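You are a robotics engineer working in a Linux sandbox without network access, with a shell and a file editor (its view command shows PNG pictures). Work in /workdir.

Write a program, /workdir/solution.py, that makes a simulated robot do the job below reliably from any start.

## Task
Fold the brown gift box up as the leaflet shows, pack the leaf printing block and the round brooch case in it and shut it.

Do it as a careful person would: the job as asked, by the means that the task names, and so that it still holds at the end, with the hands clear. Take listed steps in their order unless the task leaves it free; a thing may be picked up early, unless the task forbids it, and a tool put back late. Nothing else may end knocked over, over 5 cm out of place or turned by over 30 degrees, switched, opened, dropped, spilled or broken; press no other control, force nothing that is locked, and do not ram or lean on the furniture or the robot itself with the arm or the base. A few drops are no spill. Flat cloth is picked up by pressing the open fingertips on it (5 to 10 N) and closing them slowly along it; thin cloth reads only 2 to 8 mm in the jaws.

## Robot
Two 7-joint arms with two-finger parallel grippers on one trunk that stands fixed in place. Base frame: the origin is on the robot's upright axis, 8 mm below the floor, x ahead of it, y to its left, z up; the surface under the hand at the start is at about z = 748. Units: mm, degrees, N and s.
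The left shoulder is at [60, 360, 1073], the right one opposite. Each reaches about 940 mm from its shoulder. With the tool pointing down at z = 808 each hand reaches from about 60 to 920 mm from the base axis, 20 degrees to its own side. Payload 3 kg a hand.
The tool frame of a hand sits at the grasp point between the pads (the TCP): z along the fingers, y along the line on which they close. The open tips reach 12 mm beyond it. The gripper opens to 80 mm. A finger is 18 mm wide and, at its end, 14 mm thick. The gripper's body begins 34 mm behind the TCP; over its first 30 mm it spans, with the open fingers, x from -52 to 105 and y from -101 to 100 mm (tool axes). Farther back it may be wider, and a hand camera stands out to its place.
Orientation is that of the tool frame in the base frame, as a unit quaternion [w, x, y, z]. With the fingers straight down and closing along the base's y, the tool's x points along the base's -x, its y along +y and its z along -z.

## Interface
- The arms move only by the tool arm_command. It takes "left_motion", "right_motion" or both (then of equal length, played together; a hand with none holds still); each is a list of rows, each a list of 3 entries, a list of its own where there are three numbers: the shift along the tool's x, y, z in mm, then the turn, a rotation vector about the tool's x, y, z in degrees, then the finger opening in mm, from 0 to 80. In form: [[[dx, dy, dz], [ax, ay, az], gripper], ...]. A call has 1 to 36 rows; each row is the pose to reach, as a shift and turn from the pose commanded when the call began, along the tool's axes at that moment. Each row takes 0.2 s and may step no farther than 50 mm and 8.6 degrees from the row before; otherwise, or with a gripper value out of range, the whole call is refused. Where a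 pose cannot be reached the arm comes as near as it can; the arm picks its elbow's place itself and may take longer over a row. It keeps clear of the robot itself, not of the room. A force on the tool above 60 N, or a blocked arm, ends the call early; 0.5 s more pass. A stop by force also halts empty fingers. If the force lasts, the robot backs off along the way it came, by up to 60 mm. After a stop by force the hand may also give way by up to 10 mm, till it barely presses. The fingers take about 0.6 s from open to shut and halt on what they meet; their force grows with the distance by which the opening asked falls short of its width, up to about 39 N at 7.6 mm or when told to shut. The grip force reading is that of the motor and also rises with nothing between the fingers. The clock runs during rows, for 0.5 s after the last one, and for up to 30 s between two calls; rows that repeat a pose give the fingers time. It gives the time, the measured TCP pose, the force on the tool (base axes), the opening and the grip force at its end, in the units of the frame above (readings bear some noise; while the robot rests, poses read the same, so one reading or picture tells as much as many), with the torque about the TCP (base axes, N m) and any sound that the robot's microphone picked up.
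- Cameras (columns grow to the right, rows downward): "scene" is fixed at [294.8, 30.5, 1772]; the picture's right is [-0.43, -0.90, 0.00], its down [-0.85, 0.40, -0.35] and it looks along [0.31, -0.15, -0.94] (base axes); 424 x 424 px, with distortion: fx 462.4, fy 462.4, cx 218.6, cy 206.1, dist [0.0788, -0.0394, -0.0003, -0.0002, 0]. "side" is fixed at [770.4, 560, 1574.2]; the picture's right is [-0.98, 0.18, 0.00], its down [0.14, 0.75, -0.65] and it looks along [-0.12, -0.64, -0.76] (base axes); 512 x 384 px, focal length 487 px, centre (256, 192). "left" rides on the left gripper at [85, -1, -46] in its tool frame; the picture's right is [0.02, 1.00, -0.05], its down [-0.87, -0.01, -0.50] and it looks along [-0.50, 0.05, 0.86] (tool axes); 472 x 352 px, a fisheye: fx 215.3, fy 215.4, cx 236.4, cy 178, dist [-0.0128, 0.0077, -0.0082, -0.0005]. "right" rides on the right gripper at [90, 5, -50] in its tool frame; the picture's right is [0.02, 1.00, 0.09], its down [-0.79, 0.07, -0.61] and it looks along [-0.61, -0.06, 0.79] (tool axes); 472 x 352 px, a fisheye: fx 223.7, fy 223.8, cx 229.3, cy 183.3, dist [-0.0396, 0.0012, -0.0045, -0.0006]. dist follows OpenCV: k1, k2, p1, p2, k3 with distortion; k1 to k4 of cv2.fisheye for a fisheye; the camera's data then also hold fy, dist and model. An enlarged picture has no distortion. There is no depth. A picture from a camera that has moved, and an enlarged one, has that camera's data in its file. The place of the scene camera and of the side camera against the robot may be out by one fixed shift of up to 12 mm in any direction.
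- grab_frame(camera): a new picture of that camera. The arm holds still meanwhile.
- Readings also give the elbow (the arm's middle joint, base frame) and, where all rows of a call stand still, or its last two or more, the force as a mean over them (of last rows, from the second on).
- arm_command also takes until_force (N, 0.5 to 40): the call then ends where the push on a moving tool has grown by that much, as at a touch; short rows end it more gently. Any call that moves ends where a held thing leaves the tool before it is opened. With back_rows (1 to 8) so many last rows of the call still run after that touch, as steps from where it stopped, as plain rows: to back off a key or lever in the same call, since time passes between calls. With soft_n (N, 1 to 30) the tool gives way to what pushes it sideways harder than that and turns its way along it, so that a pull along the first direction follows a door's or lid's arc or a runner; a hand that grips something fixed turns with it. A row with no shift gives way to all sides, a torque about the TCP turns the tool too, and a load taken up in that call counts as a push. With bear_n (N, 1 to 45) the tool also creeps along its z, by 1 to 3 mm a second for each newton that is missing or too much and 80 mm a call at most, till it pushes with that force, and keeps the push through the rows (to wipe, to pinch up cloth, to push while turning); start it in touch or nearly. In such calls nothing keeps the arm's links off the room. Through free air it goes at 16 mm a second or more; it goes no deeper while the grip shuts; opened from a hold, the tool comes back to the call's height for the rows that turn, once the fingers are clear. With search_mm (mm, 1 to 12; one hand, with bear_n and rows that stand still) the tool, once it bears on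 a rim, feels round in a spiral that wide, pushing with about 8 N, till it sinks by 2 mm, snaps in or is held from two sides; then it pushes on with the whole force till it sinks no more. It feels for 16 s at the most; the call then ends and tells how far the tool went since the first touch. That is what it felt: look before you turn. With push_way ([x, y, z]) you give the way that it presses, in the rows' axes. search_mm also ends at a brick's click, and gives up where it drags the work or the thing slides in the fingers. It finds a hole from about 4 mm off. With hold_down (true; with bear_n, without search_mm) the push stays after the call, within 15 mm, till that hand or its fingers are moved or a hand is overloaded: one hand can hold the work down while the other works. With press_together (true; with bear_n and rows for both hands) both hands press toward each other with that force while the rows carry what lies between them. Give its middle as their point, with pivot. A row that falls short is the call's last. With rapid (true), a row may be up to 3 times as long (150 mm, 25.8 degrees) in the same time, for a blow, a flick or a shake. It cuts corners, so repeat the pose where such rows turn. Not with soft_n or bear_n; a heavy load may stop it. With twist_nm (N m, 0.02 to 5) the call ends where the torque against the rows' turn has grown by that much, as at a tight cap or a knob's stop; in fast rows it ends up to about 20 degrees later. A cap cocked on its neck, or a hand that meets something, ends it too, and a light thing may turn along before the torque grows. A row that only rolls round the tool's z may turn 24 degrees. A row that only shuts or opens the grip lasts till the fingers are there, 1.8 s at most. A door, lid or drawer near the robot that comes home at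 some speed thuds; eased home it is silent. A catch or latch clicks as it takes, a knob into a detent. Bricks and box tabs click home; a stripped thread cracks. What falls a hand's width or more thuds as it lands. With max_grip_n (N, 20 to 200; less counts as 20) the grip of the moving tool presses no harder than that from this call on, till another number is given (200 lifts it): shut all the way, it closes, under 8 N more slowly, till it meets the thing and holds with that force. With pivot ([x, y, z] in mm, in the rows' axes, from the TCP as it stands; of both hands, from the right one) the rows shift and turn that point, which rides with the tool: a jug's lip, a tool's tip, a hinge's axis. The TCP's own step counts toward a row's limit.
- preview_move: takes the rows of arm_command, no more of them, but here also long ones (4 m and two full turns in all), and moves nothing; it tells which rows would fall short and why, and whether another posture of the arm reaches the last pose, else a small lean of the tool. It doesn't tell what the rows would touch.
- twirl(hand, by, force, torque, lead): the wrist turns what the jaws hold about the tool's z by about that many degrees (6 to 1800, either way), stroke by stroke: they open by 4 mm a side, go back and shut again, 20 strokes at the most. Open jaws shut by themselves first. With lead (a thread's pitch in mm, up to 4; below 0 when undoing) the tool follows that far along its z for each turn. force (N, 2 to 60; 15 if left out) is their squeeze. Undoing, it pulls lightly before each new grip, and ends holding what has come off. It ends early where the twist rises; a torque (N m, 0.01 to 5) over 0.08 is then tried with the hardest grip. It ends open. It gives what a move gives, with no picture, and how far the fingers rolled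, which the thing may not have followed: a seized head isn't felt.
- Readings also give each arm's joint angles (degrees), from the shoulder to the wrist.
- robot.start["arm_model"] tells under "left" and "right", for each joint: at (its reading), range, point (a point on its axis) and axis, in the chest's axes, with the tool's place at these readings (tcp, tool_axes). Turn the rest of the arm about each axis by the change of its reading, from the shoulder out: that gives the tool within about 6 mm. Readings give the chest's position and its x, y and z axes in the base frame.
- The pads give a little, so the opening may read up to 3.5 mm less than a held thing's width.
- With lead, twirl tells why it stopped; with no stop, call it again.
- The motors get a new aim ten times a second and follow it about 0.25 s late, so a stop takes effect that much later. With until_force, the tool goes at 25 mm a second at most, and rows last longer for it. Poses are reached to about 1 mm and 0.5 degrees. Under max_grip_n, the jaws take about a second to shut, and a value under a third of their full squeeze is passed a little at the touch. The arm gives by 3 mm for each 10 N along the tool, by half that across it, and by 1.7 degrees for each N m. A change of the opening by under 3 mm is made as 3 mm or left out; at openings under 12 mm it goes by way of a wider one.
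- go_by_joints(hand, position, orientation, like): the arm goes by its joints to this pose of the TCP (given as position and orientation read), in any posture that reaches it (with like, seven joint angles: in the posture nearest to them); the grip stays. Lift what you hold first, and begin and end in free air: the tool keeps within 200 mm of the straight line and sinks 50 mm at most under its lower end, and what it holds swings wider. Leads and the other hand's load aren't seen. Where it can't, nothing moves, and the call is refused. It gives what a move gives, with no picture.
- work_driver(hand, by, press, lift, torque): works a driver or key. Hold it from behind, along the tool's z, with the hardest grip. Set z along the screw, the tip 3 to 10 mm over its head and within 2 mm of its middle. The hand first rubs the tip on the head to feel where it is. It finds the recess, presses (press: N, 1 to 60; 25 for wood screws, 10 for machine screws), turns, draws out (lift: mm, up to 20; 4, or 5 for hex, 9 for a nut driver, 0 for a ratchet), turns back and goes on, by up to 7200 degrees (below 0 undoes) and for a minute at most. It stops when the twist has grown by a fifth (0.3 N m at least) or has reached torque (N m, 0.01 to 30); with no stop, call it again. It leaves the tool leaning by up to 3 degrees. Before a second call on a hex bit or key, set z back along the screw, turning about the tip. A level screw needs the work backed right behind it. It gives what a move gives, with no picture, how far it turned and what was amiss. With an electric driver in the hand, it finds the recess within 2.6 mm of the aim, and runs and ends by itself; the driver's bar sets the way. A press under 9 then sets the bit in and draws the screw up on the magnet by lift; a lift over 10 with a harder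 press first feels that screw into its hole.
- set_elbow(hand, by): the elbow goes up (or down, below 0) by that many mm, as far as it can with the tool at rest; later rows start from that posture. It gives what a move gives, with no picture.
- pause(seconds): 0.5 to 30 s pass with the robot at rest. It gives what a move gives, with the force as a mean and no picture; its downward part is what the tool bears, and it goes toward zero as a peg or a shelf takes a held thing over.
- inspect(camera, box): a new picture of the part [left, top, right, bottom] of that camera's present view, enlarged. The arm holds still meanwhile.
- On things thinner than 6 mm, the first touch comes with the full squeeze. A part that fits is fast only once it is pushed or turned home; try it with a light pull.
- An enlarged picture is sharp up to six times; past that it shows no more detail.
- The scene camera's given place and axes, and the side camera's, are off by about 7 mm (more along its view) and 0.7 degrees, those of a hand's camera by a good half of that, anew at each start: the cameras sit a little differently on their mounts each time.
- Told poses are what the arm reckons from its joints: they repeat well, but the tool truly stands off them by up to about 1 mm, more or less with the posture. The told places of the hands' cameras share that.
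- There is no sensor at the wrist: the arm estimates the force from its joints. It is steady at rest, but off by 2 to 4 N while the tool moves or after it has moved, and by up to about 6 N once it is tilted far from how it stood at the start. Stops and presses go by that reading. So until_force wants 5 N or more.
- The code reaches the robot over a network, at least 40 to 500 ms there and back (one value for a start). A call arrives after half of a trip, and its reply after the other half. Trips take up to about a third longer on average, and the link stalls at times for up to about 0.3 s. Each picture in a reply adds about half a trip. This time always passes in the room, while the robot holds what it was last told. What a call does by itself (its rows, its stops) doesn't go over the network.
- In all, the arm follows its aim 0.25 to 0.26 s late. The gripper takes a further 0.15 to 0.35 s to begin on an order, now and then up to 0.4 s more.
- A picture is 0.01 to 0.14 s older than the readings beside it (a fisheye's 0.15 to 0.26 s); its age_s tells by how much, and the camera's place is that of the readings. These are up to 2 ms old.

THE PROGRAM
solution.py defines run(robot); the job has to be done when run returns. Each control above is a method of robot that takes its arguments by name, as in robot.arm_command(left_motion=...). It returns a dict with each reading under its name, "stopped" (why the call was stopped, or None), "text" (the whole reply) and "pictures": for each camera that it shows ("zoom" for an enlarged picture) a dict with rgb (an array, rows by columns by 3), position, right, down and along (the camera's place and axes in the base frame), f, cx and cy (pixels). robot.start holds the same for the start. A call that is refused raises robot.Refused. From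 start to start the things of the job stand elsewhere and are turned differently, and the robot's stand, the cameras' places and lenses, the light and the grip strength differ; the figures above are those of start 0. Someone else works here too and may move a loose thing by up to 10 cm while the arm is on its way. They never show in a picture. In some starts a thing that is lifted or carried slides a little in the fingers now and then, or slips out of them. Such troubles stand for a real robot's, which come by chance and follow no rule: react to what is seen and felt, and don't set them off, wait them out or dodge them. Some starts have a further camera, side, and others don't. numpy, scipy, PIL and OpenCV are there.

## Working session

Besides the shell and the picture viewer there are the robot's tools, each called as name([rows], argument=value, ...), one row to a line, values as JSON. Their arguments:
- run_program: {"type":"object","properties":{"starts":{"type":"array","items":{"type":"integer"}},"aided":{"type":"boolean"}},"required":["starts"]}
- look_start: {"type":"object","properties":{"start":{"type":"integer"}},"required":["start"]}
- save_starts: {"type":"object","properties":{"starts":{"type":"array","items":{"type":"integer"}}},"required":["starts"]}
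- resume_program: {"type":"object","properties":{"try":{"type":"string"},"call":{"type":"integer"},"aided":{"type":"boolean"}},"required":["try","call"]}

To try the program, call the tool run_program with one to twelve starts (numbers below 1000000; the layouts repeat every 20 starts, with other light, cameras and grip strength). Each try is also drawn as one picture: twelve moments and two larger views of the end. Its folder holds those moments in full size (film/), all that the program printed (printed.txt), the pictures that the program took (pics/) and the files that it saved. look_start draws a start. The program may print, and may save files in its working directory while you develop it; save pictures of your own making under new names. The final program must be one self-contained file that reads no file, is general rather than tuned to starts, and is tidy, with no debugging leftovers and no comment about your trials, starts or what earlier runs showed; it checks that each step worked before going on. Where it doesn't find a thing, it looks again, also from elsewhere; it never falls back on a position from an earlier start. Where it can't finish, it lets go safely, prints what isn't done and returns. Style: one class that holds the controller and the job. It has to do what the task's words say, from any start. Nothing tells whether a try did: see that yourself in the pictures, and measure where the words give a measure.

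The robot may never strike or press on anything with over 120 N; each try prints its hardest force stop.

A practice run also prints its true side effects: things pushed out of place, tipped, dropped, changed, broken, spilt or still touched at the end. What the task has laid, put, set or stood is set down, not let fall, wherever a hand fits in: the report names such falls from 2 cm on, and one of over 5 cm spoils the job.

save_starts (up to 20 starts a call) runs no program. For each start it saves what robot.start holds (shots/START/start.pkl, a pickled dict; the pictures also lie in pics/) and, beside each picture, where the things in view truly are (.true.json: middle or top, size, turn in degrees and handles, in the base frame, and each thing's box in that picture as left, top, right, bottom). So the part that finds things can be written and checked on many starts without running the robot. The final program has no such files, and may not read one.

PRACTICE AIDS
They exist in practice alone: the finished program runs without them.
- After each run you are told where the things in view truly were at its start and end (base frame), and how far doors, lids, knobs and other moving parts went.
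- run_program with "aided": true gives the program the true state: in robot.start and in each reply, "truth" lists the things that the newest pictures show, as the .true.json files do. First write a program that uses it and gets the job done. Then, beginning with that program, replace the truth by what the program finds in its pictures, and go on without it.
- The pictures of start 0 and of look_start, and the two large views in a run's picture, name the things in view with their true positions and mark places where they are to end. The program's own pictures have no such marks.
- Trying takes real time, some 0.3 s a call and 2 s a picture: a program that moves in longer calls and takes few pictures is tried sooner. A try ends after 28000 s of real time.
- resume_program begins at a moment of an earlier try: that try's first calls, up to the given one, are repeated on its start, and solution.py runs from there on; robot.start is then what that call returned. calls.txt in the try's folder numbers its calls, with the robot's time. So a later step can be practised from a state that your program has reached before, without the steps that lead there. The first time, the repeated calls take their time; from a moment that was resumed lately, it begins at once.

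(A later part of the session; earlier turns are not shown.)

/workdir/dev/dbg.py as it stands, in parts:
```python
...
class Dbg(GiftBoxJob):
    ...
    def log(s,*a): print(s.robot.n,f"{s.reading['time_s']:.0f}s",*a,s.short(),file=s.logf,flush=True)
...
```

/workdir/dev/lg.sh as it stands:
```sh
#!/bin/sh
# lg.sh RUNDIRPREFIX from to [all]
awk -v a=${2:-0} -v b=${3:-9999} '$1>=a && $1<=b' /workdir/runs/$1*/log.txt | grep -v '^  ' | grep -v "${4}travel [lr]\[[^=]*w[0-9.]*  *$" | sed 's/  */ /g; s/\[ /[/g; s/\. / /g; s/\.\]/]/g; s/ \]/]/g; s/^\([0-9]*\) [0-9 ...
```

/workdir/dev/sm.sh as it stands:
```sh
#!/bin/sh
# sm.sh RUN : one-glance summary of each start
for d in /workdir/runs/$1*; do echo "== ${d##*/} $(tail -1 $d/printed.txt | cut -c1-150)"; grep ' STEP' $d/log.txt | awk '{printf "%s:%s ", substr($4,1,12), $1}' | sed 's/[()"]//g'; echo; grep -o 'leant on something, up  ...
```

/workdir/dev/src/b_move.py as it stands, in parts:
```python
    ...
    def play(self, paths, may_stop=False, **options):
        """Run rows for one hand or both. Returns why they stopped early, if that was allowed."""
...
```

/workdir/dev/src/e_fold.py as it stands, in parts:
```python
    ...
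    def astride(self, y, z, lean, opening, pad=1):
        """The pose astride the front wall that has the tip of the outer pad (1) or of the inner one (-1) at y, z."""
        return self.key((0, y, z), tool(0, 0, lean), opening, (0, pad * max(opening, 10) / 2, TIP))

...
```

run_program(starts=[109,110,112,114,117,119,116], aided=true)

```text
start 109: the program ran to its end; ended at 1098 s after 401 calls; force stops 0; side effects: none; picture: runs/058_start109/film.png
truly, at the start (base frame, mm): brown gift box middle [523.0, -12.0, 748.0], turned -166.0 degrees; leaf printing block middle [556.0, 278.0, 766.0], turned 173.0 degrees; brown gift box inside top [523.0, -13.0, 749.0], turned -166.0 degrees; round brooch case middle [474.0, 274.0, 766.0], turned 157.0 degrees; brown gift box back wall middle [549.0, -115.0, 748.0], turned to -0.0 degrees (shut 90.0, open 0.0); brown gift box left back ear middle [646.0, -89.0, 748.0], turned to 0.0 degrees (shut 90.0, open 0.0); brown gift box lid middle [573.0, -213.0, 748.0], turned to 0.0 degrees (shut 90.0, open 0.0); brown gift box left lid wing middle [662.0, -193.0, 748.0], turned to 0.0 degrees (shut 90.0, open 0.0); goods board middle [533.0, 282.0, 752.0], turned -101.0 degrees; gift box leaflet middle [824.0, -57.0, 879.0], turned -87.0 degrees; brown gift box right back ear middle [451.0, -139.0, 748.0], turned to 0.0 degrees (shut 90.0, open 0.0); brown gift box right lid wing middle [486.0, -238.0, 748.0], turned to 0.0 degrees (shut 90.0, open 0.0); brown gift box left side middle [621.0, 13.0, 748.0], turned to -0.0 degrees (shut 90.0, open 0.0); brown gift box lid flap middle [597.0, -306.0, 748.0], turned to 0.0 degrees (shut 90.0, open 0.0); brown gift box right side middle [424.0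, -36.0, 748.0], turned to -0.0 degrees (shut 90.0, open 0.0); brown gift box front wall middle [497.0, 91.0, 748.0], turned to -0.0 degrees (shut 90.0, open 0.0)
truly, at the end (base frame, mm): brown gift box middle [505.0, -1.0, 748.0], turned -178.0 degrees; leaf printing block middle [510.0, 16.0, 758.0], turned -179.0 degrees; brown gift box inside top [505.0, -3.0, 749.0], turned -178.0 degrees; round brooch case middle [492.0, -47.0, 757.0], turned 147.0 degrees; goods board middle [533.0, 282.0, 752.0], turned -101.0 degrees; brown gift box wall top middle [502.0, 77.0, 797.0], turned to 91.1 degrees (shut 90.0, open 0.0); brown gift box left front ear middle [550.0, 79.0, 773.0], turned to 89.6 degrees (shut 90.0, open 0.0); brown gift box front wall middle [502.0, 80.0, 772.0], turned to 89.4 degrees (shut 90.0, open 0.0); brown gift box left back ear middle [557.0, -78.0, 772.0], turned to 89.4 degrees (shut 90.0, open 0.0); brown gift box lid flap middle [503.0, 69.0, 778.0], turned to 87.4 degrees (shut 90.0, open 0.0); brown gift box inner wall middle [502.0, 73.0, 772.0], turned to 88.0 degrees (shut 90.0, open 0.0); brown gift box back wall middle [508.0, -84.0, 772.0], turned to 87.4 degrees (shut 90.0, open 0.0); brown gift box right front ear middle [455.0, 75.0, 773.0], turned to 89.6 degrees (shut 90.0, open 0.0); brown gift box right back ear middle [459.0, -82.0, 772.0], turned to 89.4 degrees (shut 90.0, open 0.0); brown gift box lid middle [505.0, -9.0, 797.0], turned to 92.2 degrees (shut 90.0, open 0.0); brown gift box left lid wing middle [577.0, -3.0, 778.0], turned to 90.8 degrees (shut 90.0, open 0.0)
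truly, parts that move: brown gift box back wall turns from 90 (shut) to 0 (open) degrees: -0 at the start, -0.5 to 90.5 on the way, 87.4 at the end; brown gift box left back ear turns from 90 (shut) to 0 (open) degrees: 0 at the start, -24.7 to 149.1 on the way, 89.4 at the end; brown gift box lid turns from 90 (shut) to 0 (open) degrees: 0 at the start, -1.2 to 92.2 on the way, 92.2 at the end; brown gift box left lid wing turns from 90 (shut) to 0 (open) degrees: 0 at the start, 0 to 152 on the way, 90.8 at the end; brown gift box right back ear turns from 90 (shut) to 0 (open) degrees: 0 at the start, -20.5 to 149.5 on the way, 89.4 at the end; brown gift box right lid wing turns from 90 (shut) to 0 (open) degrees: 0 at the start, 0 to 153.6 on the way, 91.7 at the end; brown gift box left side turns from 90 (shut) to 0 (open) degrees: -0 at the start, -0 to 146.6 on the way, 89.6 at the end; brown gift box lid flap turns from 90 (shut) to 0 (open) degrees: 0 at the start, -2.6 to 113 on the way, 87.4 at the end
The box is folded, packed and shut.

start 110: the program ran to its end; ended at 1194 s after 444 calls; force stops 0; side effects: none; picture: runs/058_start110/film.png
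truly, at the start (base frame, mm): brown gift box middle [642.0, -195.0, 736.0], turned -175.0 degrees; leaf printing block middle [568.0, 182.0, 755.0], turned -94.0 degrees; brown gift box inside top [642.0, -196.0, 737.0], turned -175.0 degrees; round brooch case middle [700.0, 154.0, 755.0], turned 1.0 degrees; brown gift box right back ear middle [551.0, -309.0, 736.0], turned to 0.0 degrees (shut 90.0, open 0.0); goods board middle [635.0, 168.0, 740.0], turned 84.0 degrees; brown gift box back wall middle [652.0, -301.0, 736.0], turned to -0.0 degrees (shut 90.0, open 0.0); brown gift box right side middle [541.0, -204.0, 736.0], turned to -0.0 degrees (shut 90.0, open 0.0); brown gift box right lid wing middle [571.0, -413.0, 736.0], turned to 0.0 degrees (shut 90.0, open 0.0); brown gift box lid middle [661.0, -401.0, 736.0], turned to 0.0 degrees (shut 90.0, open 0.0); brown gift box left back ear middle [753.0, -291.0, 736.0], turned to 0.0 degrees (shut 90.0, open 0.0); brown gift box inner wall middle [627.0, -34.0, 736.0], turned to 0.0 degrees (shut 90.0, open 0.0); brown gift box left lid wing middle [752.0, -396.0, 736.0], turned to 0.0 degrees (shut 90.0, open 0.0); brown gift box left side middle [743.0, -185.0, 736.0], turned to -0.0 degrees (shut 90.0, open 0.0); brown gift box right front ear middle [532.0, -97.0, 736.0], turned to -0.0 degrees (shut 90.0, open 0.0); brown gift box wall top middle [630.0, -61.0, 736.0], turned to -0.0 degrees (shut 90.0, open 0.0)
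truly, at the end (base frame, mm): brown gift box middle [582.0, -87.0, 736.0], turned -178.0 degrees; leaf printing block middle [585.0, -69.0, 747.0], turned 2.0 degrees; brown gift box inside top [582.0, -89.0, 737.0], turned -178.0 degrees; round brooch case middle [570.0, -132.0, 747.0], turned -9.0 degrees; goods board middle [636.0, 168.0, 740.0], turned 84.0 degrees; brown gift box wall top middle [579.0, -9.0, 785.0], turned to 90.3 degrees (shut 90.0, open 0.0); brown gift box front wall middle [579.0, -6.0, 761.0], turned to 89.4 degrees (shut 90.0, open 0.0); brown gift box left front ear middle [626.0, -7.0, 761.0], turned to 89.6 degrees (shut 90.0, open 0.0); brown gift box lid flap middle [579.0, -17.0, 766.0], turned to 87.3 degrees (shut 90.0, open 0.0); brown gift box inner wall middle [579.0, -13.0, 761.0], turned to 88.9 degrees (shut 90.0, open 0.0); brown gift box right front ear middle [531.0, -11.0, 761.0], turned to 89.6 degrees (shut 90.0, open 0.0); brown gift box back wall middle [585.0, -170.0, 761.0], turned to 87.4 degrees (shut 90.0, open 0.0); brown gift box left back ear middle [634.0, -164.0, 761.0], turned to 89.4 degrees (shut 90.0, open 0.0); brown gift box right back ear middle [536.0, -168.0, 761.0], turned to 89.4 degrees (shut 90.0, open 0.0); brown gift box lid middle [582.0, -95.0, 785.0], turned to 92.3 degrees (shut 90.0, open 0.0); brown gift box left lid wing middle [654.0, -88.0, 767.0], turned to 89.5 degrees (shut 90.0, open 0.0)
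truly, parts that move: brown gift box right back ear turns from 90 (shut) to 0 (open) degrees: 0 at the start, -24 to 150 on the way, 89.4 at the end; brown gift box back wall turns from 90 (shut) to 0 (open) degrees: -0 at the start, -0.5 to 90.5 on the way, 87.4 at the end; brown gift box right side turns from 90 (shut) to 0 (open) degrees: -0 at the start, -0 to 146.6 on the way, 89.4 at the end; brown gift box right lid wing turns from 90 (shut) to 0 (open) degrees: 0 at the start, 0 to 152.2 on the way, 90.9 at the end; brown gift box lid turns from 90 (shut) to 0 (open) degrees: 0 at the start, -1.2 to 92.3 on the way, 92.3 at the end; brown gift box left back ear turns from 90 (shut) to 0 (open) degrees: 0 at the start, -18.4 to 151 on the way, 89.4 at the end; brown gift box inner wall turns from 90 (shut) to 0 (open) degrees: 0 at the start, -6.7 to 107.4 on the way, 88.9 at the end; brown gift box left lid wing turns from 90 (shut) to 0 (open) degrees: 0 at the start, 0 to 149.7 on the way, 89.5 at the end
The box is folded, packed and shut.

start 112: the program ran to its end; ended at 1099 s after 433 calls; force stops 0; side effects: none; picture: runs/058_start112/film.png
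truly, at the start (base frame, mm): brown gift box middle [622.0, -227.0, 742.0], turned 132.0 degrees; leaf printing block middle [647.0, 211.0, 761.0], turned 176.0 degrees; brown gift box inside top [620.0, -228.0, 744.0], turned 132.0 degrees; round brooch case middle [579.0, 151.0, 761.0], turned -97.0 degrees; goods board middle [615.0, 186.0, 746.0], turned -71.0 degrees; brown gift box right back ear middle [475.0, -222.0, 742.0], turned to 0.0 degrees (shut 90.0, open 0.0); brown gift box back wall middle [542.0, -297.0, 742.0], turned to 0.0 degrees (shut 90.0, open 0.0); brown gift box right lid wing middle [404.0, -299.0, 742.0], turned to -0.0 degrees (shut 90.0, open 0.0); brown gift box lid middle [467.0, -365.0, 742.0], turned to -0.0 degrees (shut 90.0, open 0.0); brown gift box right side middle [554.0, -151.0, 742.0], turned to 0.0 degrees (shut 90.0, open 0.0); brown gift box left back ear middle [610.0, -372.0, 742.0], turned to 0.0 degrees (shut 90.0, open 0.0); brown gift box left lid wing middle [525.0, -435.0, 742.0], turned to 0.0 degrees (shut 90.0, open 0.0); brown gift box right front ear middle [635.0, -80.0, 742.0], turned to 0.0 degrees (shut 90.0, open 0.0); brown gift box left side middle [689.0, -302.0, 742.0], turned to -0.0 degrees (shut 90.0, open 0.0); brown gift box lid flap middle [395.0, -429.0, 742.0], turned to -0.0 degrees (shut 90.0, open 0.0); brown gift box front wall middle [701.0, -156.0, 742.0], turned to -0.0 degrees (shut 90.0, open 0.0)
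truly, at the end (base frame, mm): brown gift box middle [608.0, -70.0, 742.0], turned -174.0 degrees; leaf printing block middle [612.0, -51.0, 752.0], turned -173.0 degrees; brown gift box inside top [608.0, -72.0, 744.0], turned -174.0 degrees; round brooch case middle [600.0, -114.0, 752.0], turned -107.0 degrees; goods board middle [615.0, 186.0, 746.0], turned -71.0 degrees; brown gift box wall top middle [600.0, 8.0, 791.0], turned to 86.7 degrees (shut 90.0, open 0.0); brown gift box front wall middle [600.0, 11.0, 767.0], turned to 89.4 degrees (shut 90.0, open 0.0); brown gift box back wall middle [616.0, -152.0, 767.0], turned to 87.5 degrees (shut 90.0, open 0.0); brown gift box left front ear middle [647.0, 13.0, 767.0], turned to 89.6 degrees (shut 90.0, open 0.0); brown gift box left back ear middle [665.0, -143.0, 767.0], turned to 89.4 degrees (shut 90.0, open 0.0); brown gift box lid flap middle [601.0, 0.0, 774.0], turned to 88.1 degrees (shut 90.0, open 0.0); brown gift box inner wall middle [600.0, 4.0, 767.0], turned to 92.5 degrees (shut 90.0, open 0.0); brown gift box right back ear middle [567.0, -153.0, 767.0], turned to 89.4 degrees (shut 90.0, open 0.0); brown gift box lid middle [609.0, -77.0, 793.0], turned to 91.4 degrees (shut 90.0, open 0.0); brown gift box left lid wing middle [680.0, -66.0, 774.0], turned to 89.9 degrees (shut 90.0, open 0.0); brown gift box left side middle [684.0, -62.0, 767.0], turned to 89.1 degrees (shut 90.0, open 0.0)
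truly, parts that move: brown gift box right back ear turns from 90 (shut) to 0 (open) degrees: 0 at the start, -20.8 to 150.5 on the way, 89.4 at the end; brown gift box back wall turns from 90 (shut) to 0 (open) degrees: 0 at the start, -0.3 to 90.5 on the way, 87.5 at the end; brown gift box right lid wing turns from 90 (shut) to 0 (open) degrees: -0 at the start, -0.7 to 152.1 on the way, 90.8 at the end; brown gift box lid turns from 90 (shut) to 0 (open) degrees: -0 at the start, -0.8 to 91.4 on the way, 91.4 at the end; brown gift box right side turns from 90 (shut) to 0 (open) degrees: 0 at the start, 0 to 145.1 on the way, 89.1 at the end; brown gift box left back ear turns from 90 (shut) to 0 (open) degrees: 0 at the start, -23.2 to 150.5 on the way, 89.4 at the end; brown gift box left lid wing turns from 90 (shut) to 0 (open) degrees: 0 at the start, 0 to 150.6 on the way, 89.9 at the end; brown gift box right front ear turns from 90 (shut) to 0 (open) degrees: 0 at the start, -20.4 to 149.5 on the way, 89.6 at the end
The box is folded, packed and shut.

start 114: the program ran to its end; ended at 1089 s after 452 calls; force stops 0; side effects: none; picture: runs/058_start114/film.png
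truly, at the start (base frame, mm): brown gift box middle [566.0, -187.0, 743.0], turned 164.0 degrees; leaf printing block middle [584.0, 203.0, 762.0], turned 162.0 degrees; brown gift box inside top [566.0, -188.0, 745.0], turned 164.0 degrees; round brooch case middle [574.0, 75.0, 761.0], turned -16.0 degrees; goods board middle [599.0, 144.0, 748.0], turned -6.0 degrees; brown gift box back wall middle [536.0, -289.0, 743.0], turned to -0.0 degrees (shut 90.0, open 0.0); brown gift box right side middle [469.0, -158.0, 743.0], turned to -0.0 degrees (shut 90.0, open 0.0); brown gift box right back ear middle [440.0, -259.0, 743.0], turned to 0.0 degrees (shut 90.0, open 0.0); brown gift box left side middle [663.0, -215.0, 743.0], turned to -0.0 degrees (shut 90.0, open 0.0); brown gift box left back ear middle [633.0, -317.0, 743.0], turned to 0.0 degrees (shut 90.0, open 0.0); brown gift box front wall middle [596.0, -85.0, 743.0], turned to -0.0 degrees (shut 90.0, open 0.0); brown gift box lid middle [508.0, -385.0, 743.0], turned to 0.0 degrees (shut 90.0, open 0.0); brown gift box right lid wing middle [420.0, -363.0, 743.0], turned to 0.0 degrees (shut 90.0, open 0.0); brown gift box right front ear middle [500.0, -55.0, 743.0], turned to -0.0 degrees (shut 90.0, open 0.0); brown gift box wall top middle [604.0, -58.0, 743.0], turned to -0.0 degrees (shut 90.0, open 0.0); brown gift box left lid wing middle [594.0, -414.0, 743.0], turned to 0.0 degrees (shut 90.0, open 0.0)
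truly, at the end (base frame, mm): brown gift box middle [560.0, -133.0, 743.0], turned -178.0 degrees; leaf printing block middle [580.0, -114.0, 753.0], turned -177.0 degrees; brown gift box inside top [560.0, -135.0, 745.0], turned -178.0 degrees; round brooch case middle [547.0, -178.0, 753.0], turned -26.0 degrees; goods board middle [600.0, 143.0, 748.0], turned -6.0 degrees; brown gift box wall top middle [556.0, -55.0, 792.0], turned to 89.3 degrees (shut 90.0, open 0.0); brown gift box back wall middle [563.0, -216.0, 768.0], turned to 87.8 degrees (shut 90.0, open 0.0); brown gift box left back ear middle [612.0, -210.0, 768.0], turned to 89.4 degrees (shut 90.0, open 0.0); brown gift box front wall middle [556.0, -52.0, 768.0], turned to 89.4 degrees (shut 90.0, open 0.0); brown gift box left front ear middle [604.0, -53.0, 768.0], turned to 89.6 degrees (shut 90.0, open 0.0); brown gift box lid flap middle [557.0, -63.0, 772.0], turned to 87.5 degrees (shut 90.0, open 0.0); brown gift box inner wall middle [556.0, -59.0, 768.0], turned to 89.9 degrees (shut 90.0, open 0.0); brown gift box right back ear middle [514.0, -214.0, 768.0], turned to 89.4 degrees (shut 90.0, open 0.0); brown gift box right front ear middle [509.0, -57.0, 768.0], turned to 89.6 degrees (shut 90.0, open 0.0); brown gift box lid middle [560.0, -140.0, 792.0], turned to 92.2 degrees (shut 90.0, open 0.0); brown gift box left lid wing middle [631.0, -134.0, 773.0], turned to 90.7 degrees (shut 90.0, open 0.0)
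truly, parts that move: brown gift box back wall turns from 90 (shut) to 0 (open) degrees: -0 at the start, -0.9 to 90.5 on the way, 87.8 at the end; brown gift box right side turns from 90 (shut) to 0 (open) degrees: -0 at the start, -0 to 146.1 on the way, 89.2 at the end; brown gift box right back ear turns from 90 (shut) to 0 (open) degrees: 0 at the start, -23.2 to 150.6 on the way, 89.4 at the end; brown gift box left side turns from 90 (shut) to 0 (open) degrees: -0 at the start, -0 to 145.6 on the way, 89.2 at the end; brown gift box left back ear turns from 90 (shut) to 0 (open) degrees: 0 at the start, -22 to 150.7 on the way, 89.4 at the end; brown gift box front wall turns from 90 (shut) to 0 (open) degrees: -0 at the start, -0.7 to 90.8 on the way, 89.4 at the end; brown gift box lid turns from 90 (shut) to 0 (open) degrees: 0 at the start, -1.4 to 92.2 on the way, 92.2 at the end; brown gift box right lid wing turns from 90 (shut) to 0 (open) degrees: 0 at the start, 0 to 153.5 on the way, 91.5 at the end
The box is folded, packed and shut.

start 117: the program ran to its end; ended at 1186 s after 447 calls; force stops 1, the hardest at 96 N; side effects: none; picture: runs/058_start117/film.png
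truly, at the start (base frame, mm): brown gift box middle [448.0, -99.0, 750.0], turned -145.0 degrees; leaf printing block middle [433.0, 239.0, 770.0], turned 104.0 degrees; brown gift box inside top [449.0, -101.0, 751.0], turned -145.0 degrees; round brooch case middle [467.0, 132.0, 769.0], turned 147.0 degrees; brown gift box left lid wing middle [643.0, -220.0, 750.0], turned to 0.0 degrees (shut 90.0, open 0.0); brown gift box lid middle [567.0, -269.0, 750.0], turned to 0.0 degrees (shut 90.0, open 0.0); brown gift box left back ear middle [592.0, -128.0, 750.0], turned to 0.0 degrees (shut 90.0, open 0.0); brown gift box lid flap middle [622.0, -348.0, 750.0], turned to 0.0 degrees (shut 90.0, open 0.0); brown gift box back wall middle [509.0, -186.0, 750.0], turned to -0.0 degrees (shut 90.0, open 0.0); gift box leaflet middle [797.0, 9.0, 881.0], turned -64.0 degrees; brown gift box right lid wing middle [494.0, -324.0, 750.0], turned to 0.0 degrees (shut 90.0, open 0.0); brown gift box left side middle [531.0, -41.0, 750.0], turned to -0.0 degrees (shut 90.0, open 0.0); brown gift box right back ear middle [426.0, -244.0, 750.0], turned to 0.0 degrees (shut 90.0, open 0.0); goods board middle [435.0, 192.0, 755.0], turned 21.0 degrees; brown gift box right side middle [365.0, -157.0, 750.0], turned to -0.0 degrees (shut 90.0, open 0.0); brown gift box left front ear middle [470.0, 47.0, 750.0], turned to -0.0 degrees (shut 90.0, open 0.0)
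truly, at the end (base frame, mm): brown gift box middle [525.0, -90.0, 750.0], turned -178.0 degrees; leaf printing block middle [528.0, -73.0, 760.0], turned -177.0 degrees; brown gift box inside top [525.0, -91.0, 751.0], turned -178.0 degrees; round brooch case middle [512.0, -133.0, 760.0], turned 137.0 degrees; goods board middle [435.0, 192.0, 755.0], turned 21.0 degrees; brown gift box wall top middle [521.0, -11.0, 799.0], turned to 91.2 degrees (shut 90.0, open 0.0); brown gift box left front ear middle [569.0, -9.0, 775.0], turned to 89.6 degrees (shut 90.0, open 0.0); brown gift box front wall middle [521.0, -8.0, 774.0], turned to 89.4 degrees (shut 90.0, open 0.0); brown gift box lid flap middle [522.0, -19.0, 780.0], turned to 87.5 degrees (shut 90.0, open 0.0); brown gift box left back ear middle [577.0, -166.0, 774.0], turned to 89.4 degrees (shut 90.0, open 0.0); brown gift box inner wall middle [522.0, -15.0, 774.0], turned to 88.0 degrees (shut 90.0, open 0.0); brown gift box back wall middle [528.0, -172.0, 774.0], turned to 87.4 degrees (shut 90.0, open 0.0); brown gift box right front ear middle [474.0, -13.0, 775.0], turned to 89.6 degrees (shut 90.0, open 0.0); brown gift box right back ear middle [479.0, -170.0, 774.0], turned to 89.4 degrees (shut 90.0, open 0.0); gift box leaflet middle [797.0, 9.0, 881.0], turned -64.0 degrees; brown gift box lid middle [525.0, -97.0, 800.0], turned to 92.0 degrees (shut 90.0, open 0.0)
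truly, parts that move: brown gift box left lid wing turns from 90 (shut) to 0 (open) degrees: 0 at the start, 0 to 152.6 on the way, 91.2 at the end; brown gift box lid turns from 90 (shut) to 0 (open) degrees: 0 at the start, 0 to 92 on the way, 92 at the end; brown gift box left back ear turns from 90 (shut) to 0 (open) degrees: 0 at the start, -18 to 150.7 on the way, 89.4 at the end; brown gift box lid flap turns from 90 (shut) to 0 (open) degrees: 0 at the start, -2.3 to 113 on the way, 87.5 at the end; brown gift box back wall turns from 90 (shut) to 0 (open) degrees: -0 at the start, -0.8 to 90.5 on the way, 87.4 at the end; brown gift box right lid wing turns from 90 (shut) to 0 (open) degrees: 0 at the start, 0 to 152.6 on the way, 91.3 at the end; brown gift box left side turns from 90 (shut) to 0 (open) degrees: -0 at the start, -0 to 144.9 on the way, 89.6 at the end; brown gift box right back ear turns from 90 (shut) to 0 (open) degrees: 0 at the start, -18.2 to 149.3 on the way, 89.4 at the end
The box is folded, packed and shut.

start 119: the program ran to its end; ended at 1097 s after 410 calls; force stops 0; side effects: none; picture: runs/058_start119/film.png
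truly, at the start (base frame, mm): brown gift box middle [553.0, -100.0, 751.0], turned 162.0 degrees; leaf printing block middle [479.0, 213.0, 769.0], turned 172.0 degrees; brown gift box inside top [553.0, -102.0, 753.0], turned 162.0 degrees; round brooch case middle [574.0, 249.0, 769.0], turned 168.0 degrees; goods board middle [520.0, 246.0, 755.0], turned 114.0 degrees; brown gift box back wall middle [520.0, -201.0, 751.0], turned to -0.0 degrees (shut 90.0, open 0.0); brown gift box left back ear middle [616.0, -232.0, 751.0], turned to 0.0 degrees (shut 90.0, open 0.0); brown gift box lid middle [488.0, -297.0, 751.0], turned to 0.0 degrees (shut 90.0, open 0.0); brown gift box right back ear middle [424.0, -169.0, 751.0], turned to 0.0 degrees (shut 90.0, open 0.0); brown gift box left lid wing middle [574.0, -329.0, 751.0], turned to 0.0 degrees (shut 90.0, open 0.0); brown gift box right front ear middle [491.0, 33.0, 751.0], turned to -0.0 degrees (shut 90.0, open 0.0); brown gift box left side middle [649.0, -132.0, 751.0], turned to -0.0 degrees (shut 90.0, open 0.0); brown gift box right lid wing middle [401.0, -272.0, 751.0], turned to 0.0 degrees (shut 90.0, open 0.0); brown gift box right side middle [457.0, -69.0, 751.0], turned to -0.0 degrees (shut 90.0, open 0.0); brown gift box inner wall middle [604.0, 53.0, 751.0], turned to 0.0 degrees (shut 90.0, open 0.0); brown gift box lid flap middle [458.0, -389.0, 751.0], turned to 0.0 degrees (shut 90.0, open 0.0)
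truly, at the end (base frame, mm): brown gift box middle [519.0, -29.0, 751.0], turned -177.0 degrees; leaf printing block middle [521.0, -11.0, 761.0], turned -176.0 degrees; brown gift box inside top [519.0, -31.0, 753.0], turned -177.0 degrees; round brooch case middle [508.0, -74.0, 761.0], turned 158.0 degrees; goods board middle [520.0, 246.0, 755.0], turned 114.0 degrees; brown gift box wall top middle [515.0, 49.0, 800.0], turned to 90.9 degrees (shut 90.0, open 0.0); brown gift box left back ear middle [572.0, -105.0, 776.0], turned to 89.4 degrees (shut 90.0, open 0.0); brown gift box left front ear middle [562.0, 52.0, 776.0], turned to 89.6 degrees (shut 90.0, open 0.0); brown gift box back wall middle [523.0, -112.0, 776.0], turned to 87.5 degrees (shut 90.0, open 0.0); brown gift box front wall middle [514.0, 53.0, 776.0], turned to 89.4 degrees (shut 90.0, open 0.0); brown gift box inner wall middle [515.0, 45.0, 776.0], turned to 88.3 degrees (shut 90.0, open 0.0); brown gift box lid flap middle [515.0, 41.0, 779.0], turned to 86.8 degrees (shut 90.0, open 0.0); brown gift box right back ear middle [474.0, -110.0, 776.0], turned to 89.4 degrees (shut 90.0, open 0.0); brown gift box right front ear middle [467.0, 47.0, 776.0], turned to 89.6 degrees (shut 90.0, open 0.0); brown gift box lid middle [519.0, -36.0, 800.0], turned to 92.9 degrees (shut 90.0, open 0.0); brown gift box left lid wing middle [590.0, -30.0, 781.0], turned to 93.2 degrees (shut 90.0, open 0.0)
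truly, parts that move: brown gift box back wall turns from 90 (shut) to 0 (open) degrees: -0 at the start, -0.5 to 90.5 on the way, 87.5 at the end; brown gift box left back ear turns from 90 (shut) to 0 (open) degrees: 0 at the start, -19.7 to 150.5 on the way, 89.4 at the end; brown gift box lid turns from 90 (shut) to 0 (open) degrees: 0 at the start, -0.9 to 92.9 on the way, 92.9 at the end; brown gift box right back ear turns from 90 (shut) to 0 (open) degrees: 0 at the start, -21.9 to 148.2 on the way, 89.4 at the end; brown gift box left lid wing turns from 90 (shut) to 0 (open) degrees: 0 at the start, 0 to 156 on the way, 93.2 at the end; brown gift box right front ear turns from 90 (shut) to 0 (open) degrees: -0 at the start, -21.5 to 149.3 on the way, 89.6 at the end; brown gift box left side turns from 90 (shut) to 0 (open) degrees: -0 at the start, -0 to 144.8 on the way, 89.6 at the end; brown gift box right lid wing turns from 90 (shut) to 0 (open) degrees: 0 at the start, 0 to 152.9 on the way, 91.4 at the end
The box is folded, packed and shut.

start 116: the program ran to its end; ended at 1131 s after 455 calls; force stops 0; side effects: none; picture: runs/058_start116/film.png
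truly, at the start (base frame, mm): brown gift box middle [397.0, -202.0, 751.0], turned 162.0 degrees; leaf printing block middle [442.0, 141.0, 770.0], turned 85.0 degrees; brown gift box inside top [396.0, -203.0, 752.0], turned 162.0 degrees; round brooch case middle [353.0, 83.0, 770.0], turned 94.0 degrees; gift box leaflet middle [710.0, -253.0, 882.0], turned -89.0 degrees; goods board middle [400.0, 112.0, 756.0], turned -51.0 degrees; brown gift box inner wall middle [447.0, -48.0, 751.0], turned to 0.0 degrees (shut 90.0, open 0.0); brown gift box wall top middle [438.0, -74.0, 751.0], turned to -0.0 degrees (shut 90.0, open 0.0); brown gift box front wall middle [430.0, -101.0, 751.0], turned to -0.0 degrees (shut 90.0, open 0.0); brown gift box right front ear middle [334.0, -68.0, 751.0], turned to -0.0 degrees (shut 90.0, open 0.0); brown gift box left back ear middle [460.0, -334.0, 751.0], turned to 0.0 degrees (shut 90.0, open 0.0); brown gift box left front ear middle [526.0, -131.0, 751.0], turned to -0.0 degrees (shut 90.0, open 0.0); brown gift box left side middle [493.0, -233.0, 751.0], turned to -0.0 degrees (shut 90.0, open 0.0); brown gift box left lid wing middle [418.0, -430.0, 751.0], turned to 0.0 degrees (shut 90.0, open 0.0); brown gift box back wall middle [364.0, -303.0, 751.0], turned to -0.0 degrees (shut 90.0, open 0.0); brown gift box lid middle [332.0, -399.0, 751.0], turned to 0.0 degrees (shut 90.0, open 0.0)
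truly, at the end (base frame, mm): brown gift box middle [421.0, -235.0, 751.0], turned -176.0 degrees; leaf printing block middle [422.0, -216.0, 761.0], turned -177.0 degrees; brown gift box inside top [421.0, -236.0, 752.0], turned -176.0 degrees; round brooch case middle [411.0, -279.0, 761.0], turned 84.0 degrees; goods board middle [400.0, 112.0, 756.0], turned -51.0 degrees; brown gift box wall top middle [415.0, -156.0, 800.0], turned to 91.1 degrees (shut 90.0, open 0.0); brown gift box left front ear middle [462.0, -153.0, 776.0], turned to 89.6 degrees (shut 90.0, open 0.0); brown gift box front wall middle [415.0, -153.0, 775.0], turned to 89.4 degrees (shut 90.0, open 0.0); brown gift box lid flap middle [415.0, -165.0, 780.0], turned to 87.3 degrees (shut 90.0, open 0.0); brown gift box inner wall middle [415.0, -160.0, 775.0], turned to 88.1 degrees (shut 90.0, open 0.0); brown gift box right front ear middle [367.0, -160.0, 776.0], turned to 89.6 degrees (shut 90.0, open 0.0); brown gift box lid middle [421.0, -242.0, 800.0], turned to 92.3 degrees (shut 90.0, open 0.0); brown gift box left lid wing middle [492.0, -233.0, 781.0], turned to 91.1 degrees (shut 90.0, open 0.0); brown gift box left side middle [497.0, -229.0, 775.0], turned to 89.6 degrees (shut 90.0, open 0.0); brown gift box left back ear middle [476.0, -309.0, 775.0], turned to 89.4 degrees (shut 90.0, open 0.0); brown gift box back wall middle [427.0, -317.0, 775.0], turned to 87.4 degrees (shut 90.0, open 0.0)
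truly, parts that move: brown gift box inner wall turns from 90 (shut) to 0 (open) degrees: 0 at the start, 0 to 104.3 on the way, 88.1 at the end; brown gift box wall top turns from 90 (shut) to 0 (open) degrees: -0 at the start, -0.2 to 94.1 on the way, 91.1 at the end; brown gift box front wall turns from 90 (shut) to 0 (open) degrees: -0 at the start, -1.6 to 90.9 on the way, 89.4 at the end; brown gift box right front ear turns from 90 (shut) to 0 (open) degrees: -0 at the start, -27.8 to 149.5 on the way, 89.6 at the end; brown gift box left back ear turns from 90 (shut) to 0 (open) degrees: 0 at the start, -25.2 to 149.7 on the way, 89.4 at the end; brown gift box left front ear turns from 90 (shut) to 0 (open) degrees: -0 at the start, -24.8 to 148 on the way, 89.6 at the end; brown gift box left side turns from 90 (shut) to 0 (open) degrees: -0 at the start, -0 to 146.8 on the way, 89.6 at the end; brown gift box left lid wing turns from 90 (shut) to 0 (open) degrees: 0 at the start, 0 to 152.2 on the way, 91.1 at the end
The box is folded, packed and shut.
```

```bash
cd /workdir && cp -r dev/src dev/src_058; dev/sm.sh 058 | grep -v survey; grep -h 'FIT shut' runs/058*/log.txt | cut -c1-100; n=$(grep 'passed its limit' runs/058_start117/log.txt | cut -d' ' -f1); echo $n; C=170 dev/lg.sh 058_start117 $((n-7)) $((n+5))
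```

```text
== 058_start109 The box is folded, packed and shut.
 1 held thing; lifts 6
== 058_start110 The box is folded, packed and shut.
 1 held thing; lifts 6
== 058_start112 The box is folded, packed and shut.
 1 held thing; lifts 6
== 058_start114 The box is folded, packed and shut.
 1 held thing; lifts 6
== 058_start116 The box is folded, packed and shut.
 1 GAP-1; 1 GAP-2; 2 GAP1x; 6 GAP2x; 4 LIM4; 1 held thing; lifts 6
== 058_start117 The box is folded, packed and shut.
 lifts 6
== 058_start119 The box is folded, packed and shut.
 1 held thing; lifts 6
400 1093s   FIT shut_lid/locate [506.  -1.   2.] 0.95 86 89 err[ 0.3  0.5  0.1 -0.1]
443 1189s   FIT shut_lid/locate [582. -88.   2.] 0.97 87 89 err[-0.4 -0.2  0.8 -0.2]
432 1094s   FIT shut_lid/locate [608. -70.   6.] 0.89 86 89 err[-0.3 -0.5  0.1  0.1]
451 1085s   FIT shut_lid/locate [ 560. -133.    2.] 0.97 86 89 err[ 0.4  0.2 -0.5 -0.1]
454 1126s   FIT shut_lid/locate [ 421. -235.    4.] 0.98 86 89 err[ 0.3 -0.5 -0.3 -0.3]
446 1181s   FIT shut_lid/locate [524. -90.   2.] 0.95 86 89 err[-0.4 -0.1 -0.1 -0.2]
409 1092s   FIT shut_lid/locate [519. -29.   3.] 0.97 86 90 err[ 0.4  0.5 -0.2 -0.3]
213
206 grip l[0.9 146 34.5] F[0 3 6] w2.6 fw=0 wt=55 iw=12
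207 fold_front l[0 82.3 87.3] F[0 4 2] w2.4 Ls=85 Rs=86 Lfe=89 Rfe=89 fw=87 wt=11 iw=-6
208 wait l[0 82.1 87.3] F[0 3 2] w2.4 
209 fold_front l[0.1 116.5 77.5] F[2 1 3] w2.4 Lfe=87 fw=53 wt=28 iw=1
210 grip l[0.5 116.8 77.1] F[0 -1 0] w42.4 fw=50
211 fold_front l[0 186 60.2] F[1 0 1] w42.4 
212 fold_front l[3 67 53.5] F[-1 14 20] w40.6 Ls=83 Rs=82 Lfe=116 Rfe=120 fw=93 wt=65 iw=15 err[-3.4 1.3 -0.3 0.6]
212 STEP tuck_front 
213 tuck_front l[4.6 63 46.9] F[1 1 5] w33 WEAK6 row 11 (left hand): the force on the tool passed its limit at 96 N (the readings are from after the stop); the commanded 
214 tuck_front l[-0.4 68 23.7] F[0 0 8] w33 Rs=91 Lfe=91 Rfe=93 wt=98 iw=42 err[-1.7 0 -0.3 0.1]
215 tuck_front l[-0.7 68.6 12.4] F[-2 -1 7] w29.2 iw=55
216 tuck_front l[-1.3 79.5 12.9] F[-2 2 1] w9.2 Ls=88 Rs=88 Lfe=90 Rfe=90 wt=73 iw=107 err[-0.7 -1.1 -0.3 0] tilt1
217 wait l[-1.2 79.3 13.2] F[-2 2 2] w9.2 
217 STEP lock_front err[-0.9 0.2 -0.3 0]
218 lock_front l[-0.6 78 11.4] F[-7 5 26] w9.2 tilt0
```

```bash
cd /workdir && cat > dev/t28.py <<'EOF'
import glob,re,sys
for d in sorted(sum((glob.glob(f'/workdir/runs/{r}*') for r in sys.argv[1:]),[])):
    st={}; out=[]; prev=''; k=-1
    for l in open(d+'/log.txt'):
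        st.update(re.findall(r'(\w+)=(-?\d+)',l)); e=re.search(r'err(\[.*?\])',l)
        if e: st['e']=re.sub(' +',' ',e.group(1))
        g=lambda *a:' '.join(st.get(x,'?') for x in a)
        h=lambda l:re.sub(r' +',' ',re.search(r' l(\[.*?\] F\[.*?\])',l).group(1)).replace('. ',' ').replace('.]',']')
        if 'STEP fold_front ' in l: out.append(g('Ls','Rs','Lfe','Rfe'))
        if 'STEP tuck_front' in l: out.append(g('Ls','Rs','Lfe','Rfe','fw','wt','iw','e')+h(prev)); k=2
        k-=1
        if k==0: out.append(g('wt','iw')+h(l)+('LIM' if 'limit' in l else ''))
        prev=l
    print(d[-7:].replace('tart',''),' | '.join(out))
EOF
python3 dev/t28.py 054 057 058
```

```text
s24 86 87 96 95 91 73 25 [-0.8 -1. -0.3 -0.8][ 1 63 46.5] F[0 2 3] | 98 43[ 1.4 66.9 22 ] F[-1 0 5]
s26 87 88 91 91 90 52 49 [-0.8 -1.9 -0.6 0.1][ 0.3 64 46 ] F[1 3 4] | 87 55[ 0.6 68.1 21.8] F[0 2 1]
s27 87 87 96 96 91 67 30 [-0.9 -0.5 -1. 0. ][ 0.7 64.1 46.6] F[-0 3 6] | 82 57[ 0.6 65.6 24 ] F[ 0 -2 -0]
s31 88 88 94 94 91 83 12 [-0.7 -0.4 -0.2 -0.3][ 0.3 63.7 46.4] F[1 3 2] | 98 40[ 2 66.1 23.4] F[-1 1 0]
s33 87 87 90 90 90 34 68 [-0.7 -1.3 -0.5 -0.6][ 0.5 63.5 47.4] F[-2 1 4] | 30 115[ 0.6 68.2 21.3] F[2 1 2]
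s35 88 88 98 98 91 83 11 [-0.2 -2.5 -0.7 0.2][ 0.7 63.7 46.2] F[1 3 3] | 99 40[ 1.1 67.3 22.7] F[2 1 6]
100 86 87 85 85 | 88 88 98 98 91 78 16 [-0.3 -3. 0.2 0.6][ 0.1 64.4 46.6] F[-1 5 2] | 98 41[ 1 66.8 22.5] F[-1 -0 0]
101 87 87 85 85 | 86 86 97 97 91 63 33 [-1.3 -1.7 -0.2 0.1][ 1.3 64.1 47.8] F[-1 4 5] | 84 58[ 1.3 67.8 23.7] F[-1 -0 6]
102 87 87 85 86 | 85 86 103 105 91 64 30 [ 0.1 0.6 -0.8 -0.5][ 0 65.8 48.7] F[ 1 10 10] | 67 63[-0.1 66.6 33.4] F[-6 5 28]
103 86 88 86 85 | 86 87 95 93 91 59 41 [ 0.7 -2.3 -0.9 0.3][ 0.2 64.2 46.4] F[1 0 3] | 96 45[ 1.5 68.1 22.3] F[-0 0 2]
105 88 89 85 85 | 86 88 97 97 91 55 46 [ 0.3 -1.3 -0.8 -0.3][ 0.6 64 46.2] F[-1 3 1] | 82 60[ 0.6 67.1 22.4] F[-2 -1 -1]
108 88 87 86 85 | 87 86 93 95 91 68 30 [ 0.5 -0.6 -0.1 0.5][ 0.4 63.9 45.8] F[-4 2 2] | 92 34[ 0.8 67.4 33 ] F[-6 9 31]
116 88 89 85 85 | 87 88 99 99 91 42 61 [-0. -0.7 -0.6 -0.4][ 0.1 63.8 46.1] F[2 4 7] | 64 78[ 0.5 66.8 25.2] F[-1 1 1]
109 88 87 86 86 | 87 87 95 95 91 53 48 [ 0.3 -1.8 -0.1 -0.5][ 0.2 64 45.8] F[2 6 4] | 68 76[-0.1 68.8 22.2] F[2 5 6]
110 87 88 85 86 | 88 88 97 98 91 83 11 [-1.5 -1.9 0.6 -0.4][ 0.5 64 46.4] F[1 3 3] | 98 36[ 1 68.1 24.9] F[1 3 7]
112 88 87 86 86 | 88 87 96 96 91 58 42 [-1. -1.4 -0.1 -0.2][ 0.6 64.6 45.7] F[-0 2 2] | 69 69[ 0.5 67.4 25.3] F[-1 3 7]
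114 87 88 86 86 | 87 88 98 98 91 52 49 [ 0.3 -0.6 -0.7 -0.1][ 1 64.4 45.9] F[1 3 2] | 71 67[ 1.8 66.2 25.3] F[0 0 1]
116 88 89 85 86 | 87 88 100 100 91 48 54 [-0.2 -0.9 -0.4 -0.5][ 0.3 63.2 46.2] F[3 5 5] | 74 65[ 0.4 67.2 25.5] F[ 1 3 11]
117 87 87 85 85 | 83 82 116 120 93 65 15 [-3.4 1.3 -0.3 0.6][ 3 67 53.5] F[-1 14 20] | 83 16[ 4.6 63 46.9] F[1 1 5]LIM
119 87 87 85 86 | 86 87 95 94 91 68 29 [-0.2 -0.7 -0.4 -0.1][-0.1 63.3 46.5] F[-0 2 3] | 98 41[ 1.2 68.3 23.7] F[-1 4 5]
```

```bash
cd /workdir; a=$(grep 'STEP fold_sides' runs/058_start117/log.txt | cut -d' ' -f1); C=150 dev/lg.sh 058_start117 $a 207 | grep 'Ls=\|Rs=\|fe=\|FIT' | sed 's/ [lr]\[.*\] w[0-9.]*//; s/err\[.*\]//' | tr '\n' ';'
```

```text
75 FIT [520 -172 7] 1.00 ;84 FIT [522 -174 7] 0.99 ;87 lift_edge Ls=53 ;88 lift_edge Ls=23 ;91 FIT [521 -176 7] 1.00 19 1 ;94 lift_edge Rs=50 ;95 lift_edge Rs=21;98 FIT [525 -175 7] 1.00 21 20 ;108 FIT [522 -175 7] 0.99 24 23 ;110 fold_wall Ls=137 ;111 wait Ls=141 Lfe=-9 Lbe=-9;112 fold_wall Ls=84 Lfe=-1 Lbe=-1;115 FIT [520 -175 7] 0.99 82 23 ;117 fold_wall Ls=139 Lfe=-2;118 wait Ls=144 Lfe=-15 Lbe=-15;119 fold_wall Ls=86 Lfe=-2 Lbe=-2;122 FIT [520 -176 7] 0.98 84 22 ;124 fold_wall Ls=139 Lfe=-3;125 wait Ls=145 Lfe=-18 Lbe=-18;126 fold_wall Ls=86 Lfe=-5 Lbe=-5;129 FIT [520 -176 7] 0.89 85 23 ;131 fold_wall Rs=138 Rfe=-1 Rbe=-1 ;132 wait Rs=144 Rfe=-15 Rbe=-15;133 fold_wall Rs=86 Rfe=-1 Rbe=-1;136 FIT [524 -175 7] 0.89 85 85 ;138 fold_wall Rs=139 Rfe=-2 Rbe=-2 ;139 wait Rs=145 Rfe=-18 Rbe=-18;140 fold_wall Rs=86 Rfe=-5 Rbe=-6 ;143 FIT [525 -175 8] 0.78 85 86 ;145 turn_ear Ls=88 Lbe=-1;148 turn_ear Ls=90 Lbe=86;149 grip Ls=86;151 turn_ear Rs=89 Rbe=-1;154 turn_ear Rs=90 Rbe=85 ;155 grip Rs=87;158 FIT [525 -176 7] 0.89 85 86 98 98 ;172 FIT [525 -175 8] 0.82 86 86 ;174 turn_ear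 Ls=90 Lfe=0 ;175 turn_ear Lfe=148 ;177 turn_ear Lfe=85;178 grip Ls=87;180 turn_ear Rs=89 Rfe=0 ;181 turn_ear Rfe=150 ;183 turn_ear Rfe=85;184 grip Rs=87;187 FIT [524 -176 8] 0.99 86 86 95 95 ;195 FIT [525 -175 8] 1.00 ;202 FIT [526 -177 8] 1.00 19 ;207 fold_front Ls=85 Rs=86 Lfe=89 Rfe=89 fw=87 wt=11 iw=-6;
```

```bash
cd /workdir && cat dev/mk2.sh && cat > dev/m21.py <<'EOF'
RESUME=('058_start117',211)
def main(j):
    rows=j.rows('left',[j.astride(*k, 42) for k in ((142, 50, 37), (113, 44, 40), (98, 41, 40), (85, 41, 40), (85, 41, 10))], 5, 3)
    j.play({'left':rows[:14]})
    for i in range(14,len(rows),2): j.play({'left':rows[i:i+2]})
EOF
dev/mk2.sh m21
```

```text
#!/bin/sh
cd /workdir; cat dev/src/*.py dev/dbg.py dev/$1.py > solution.py; python3 -m py_compile solution.py
```

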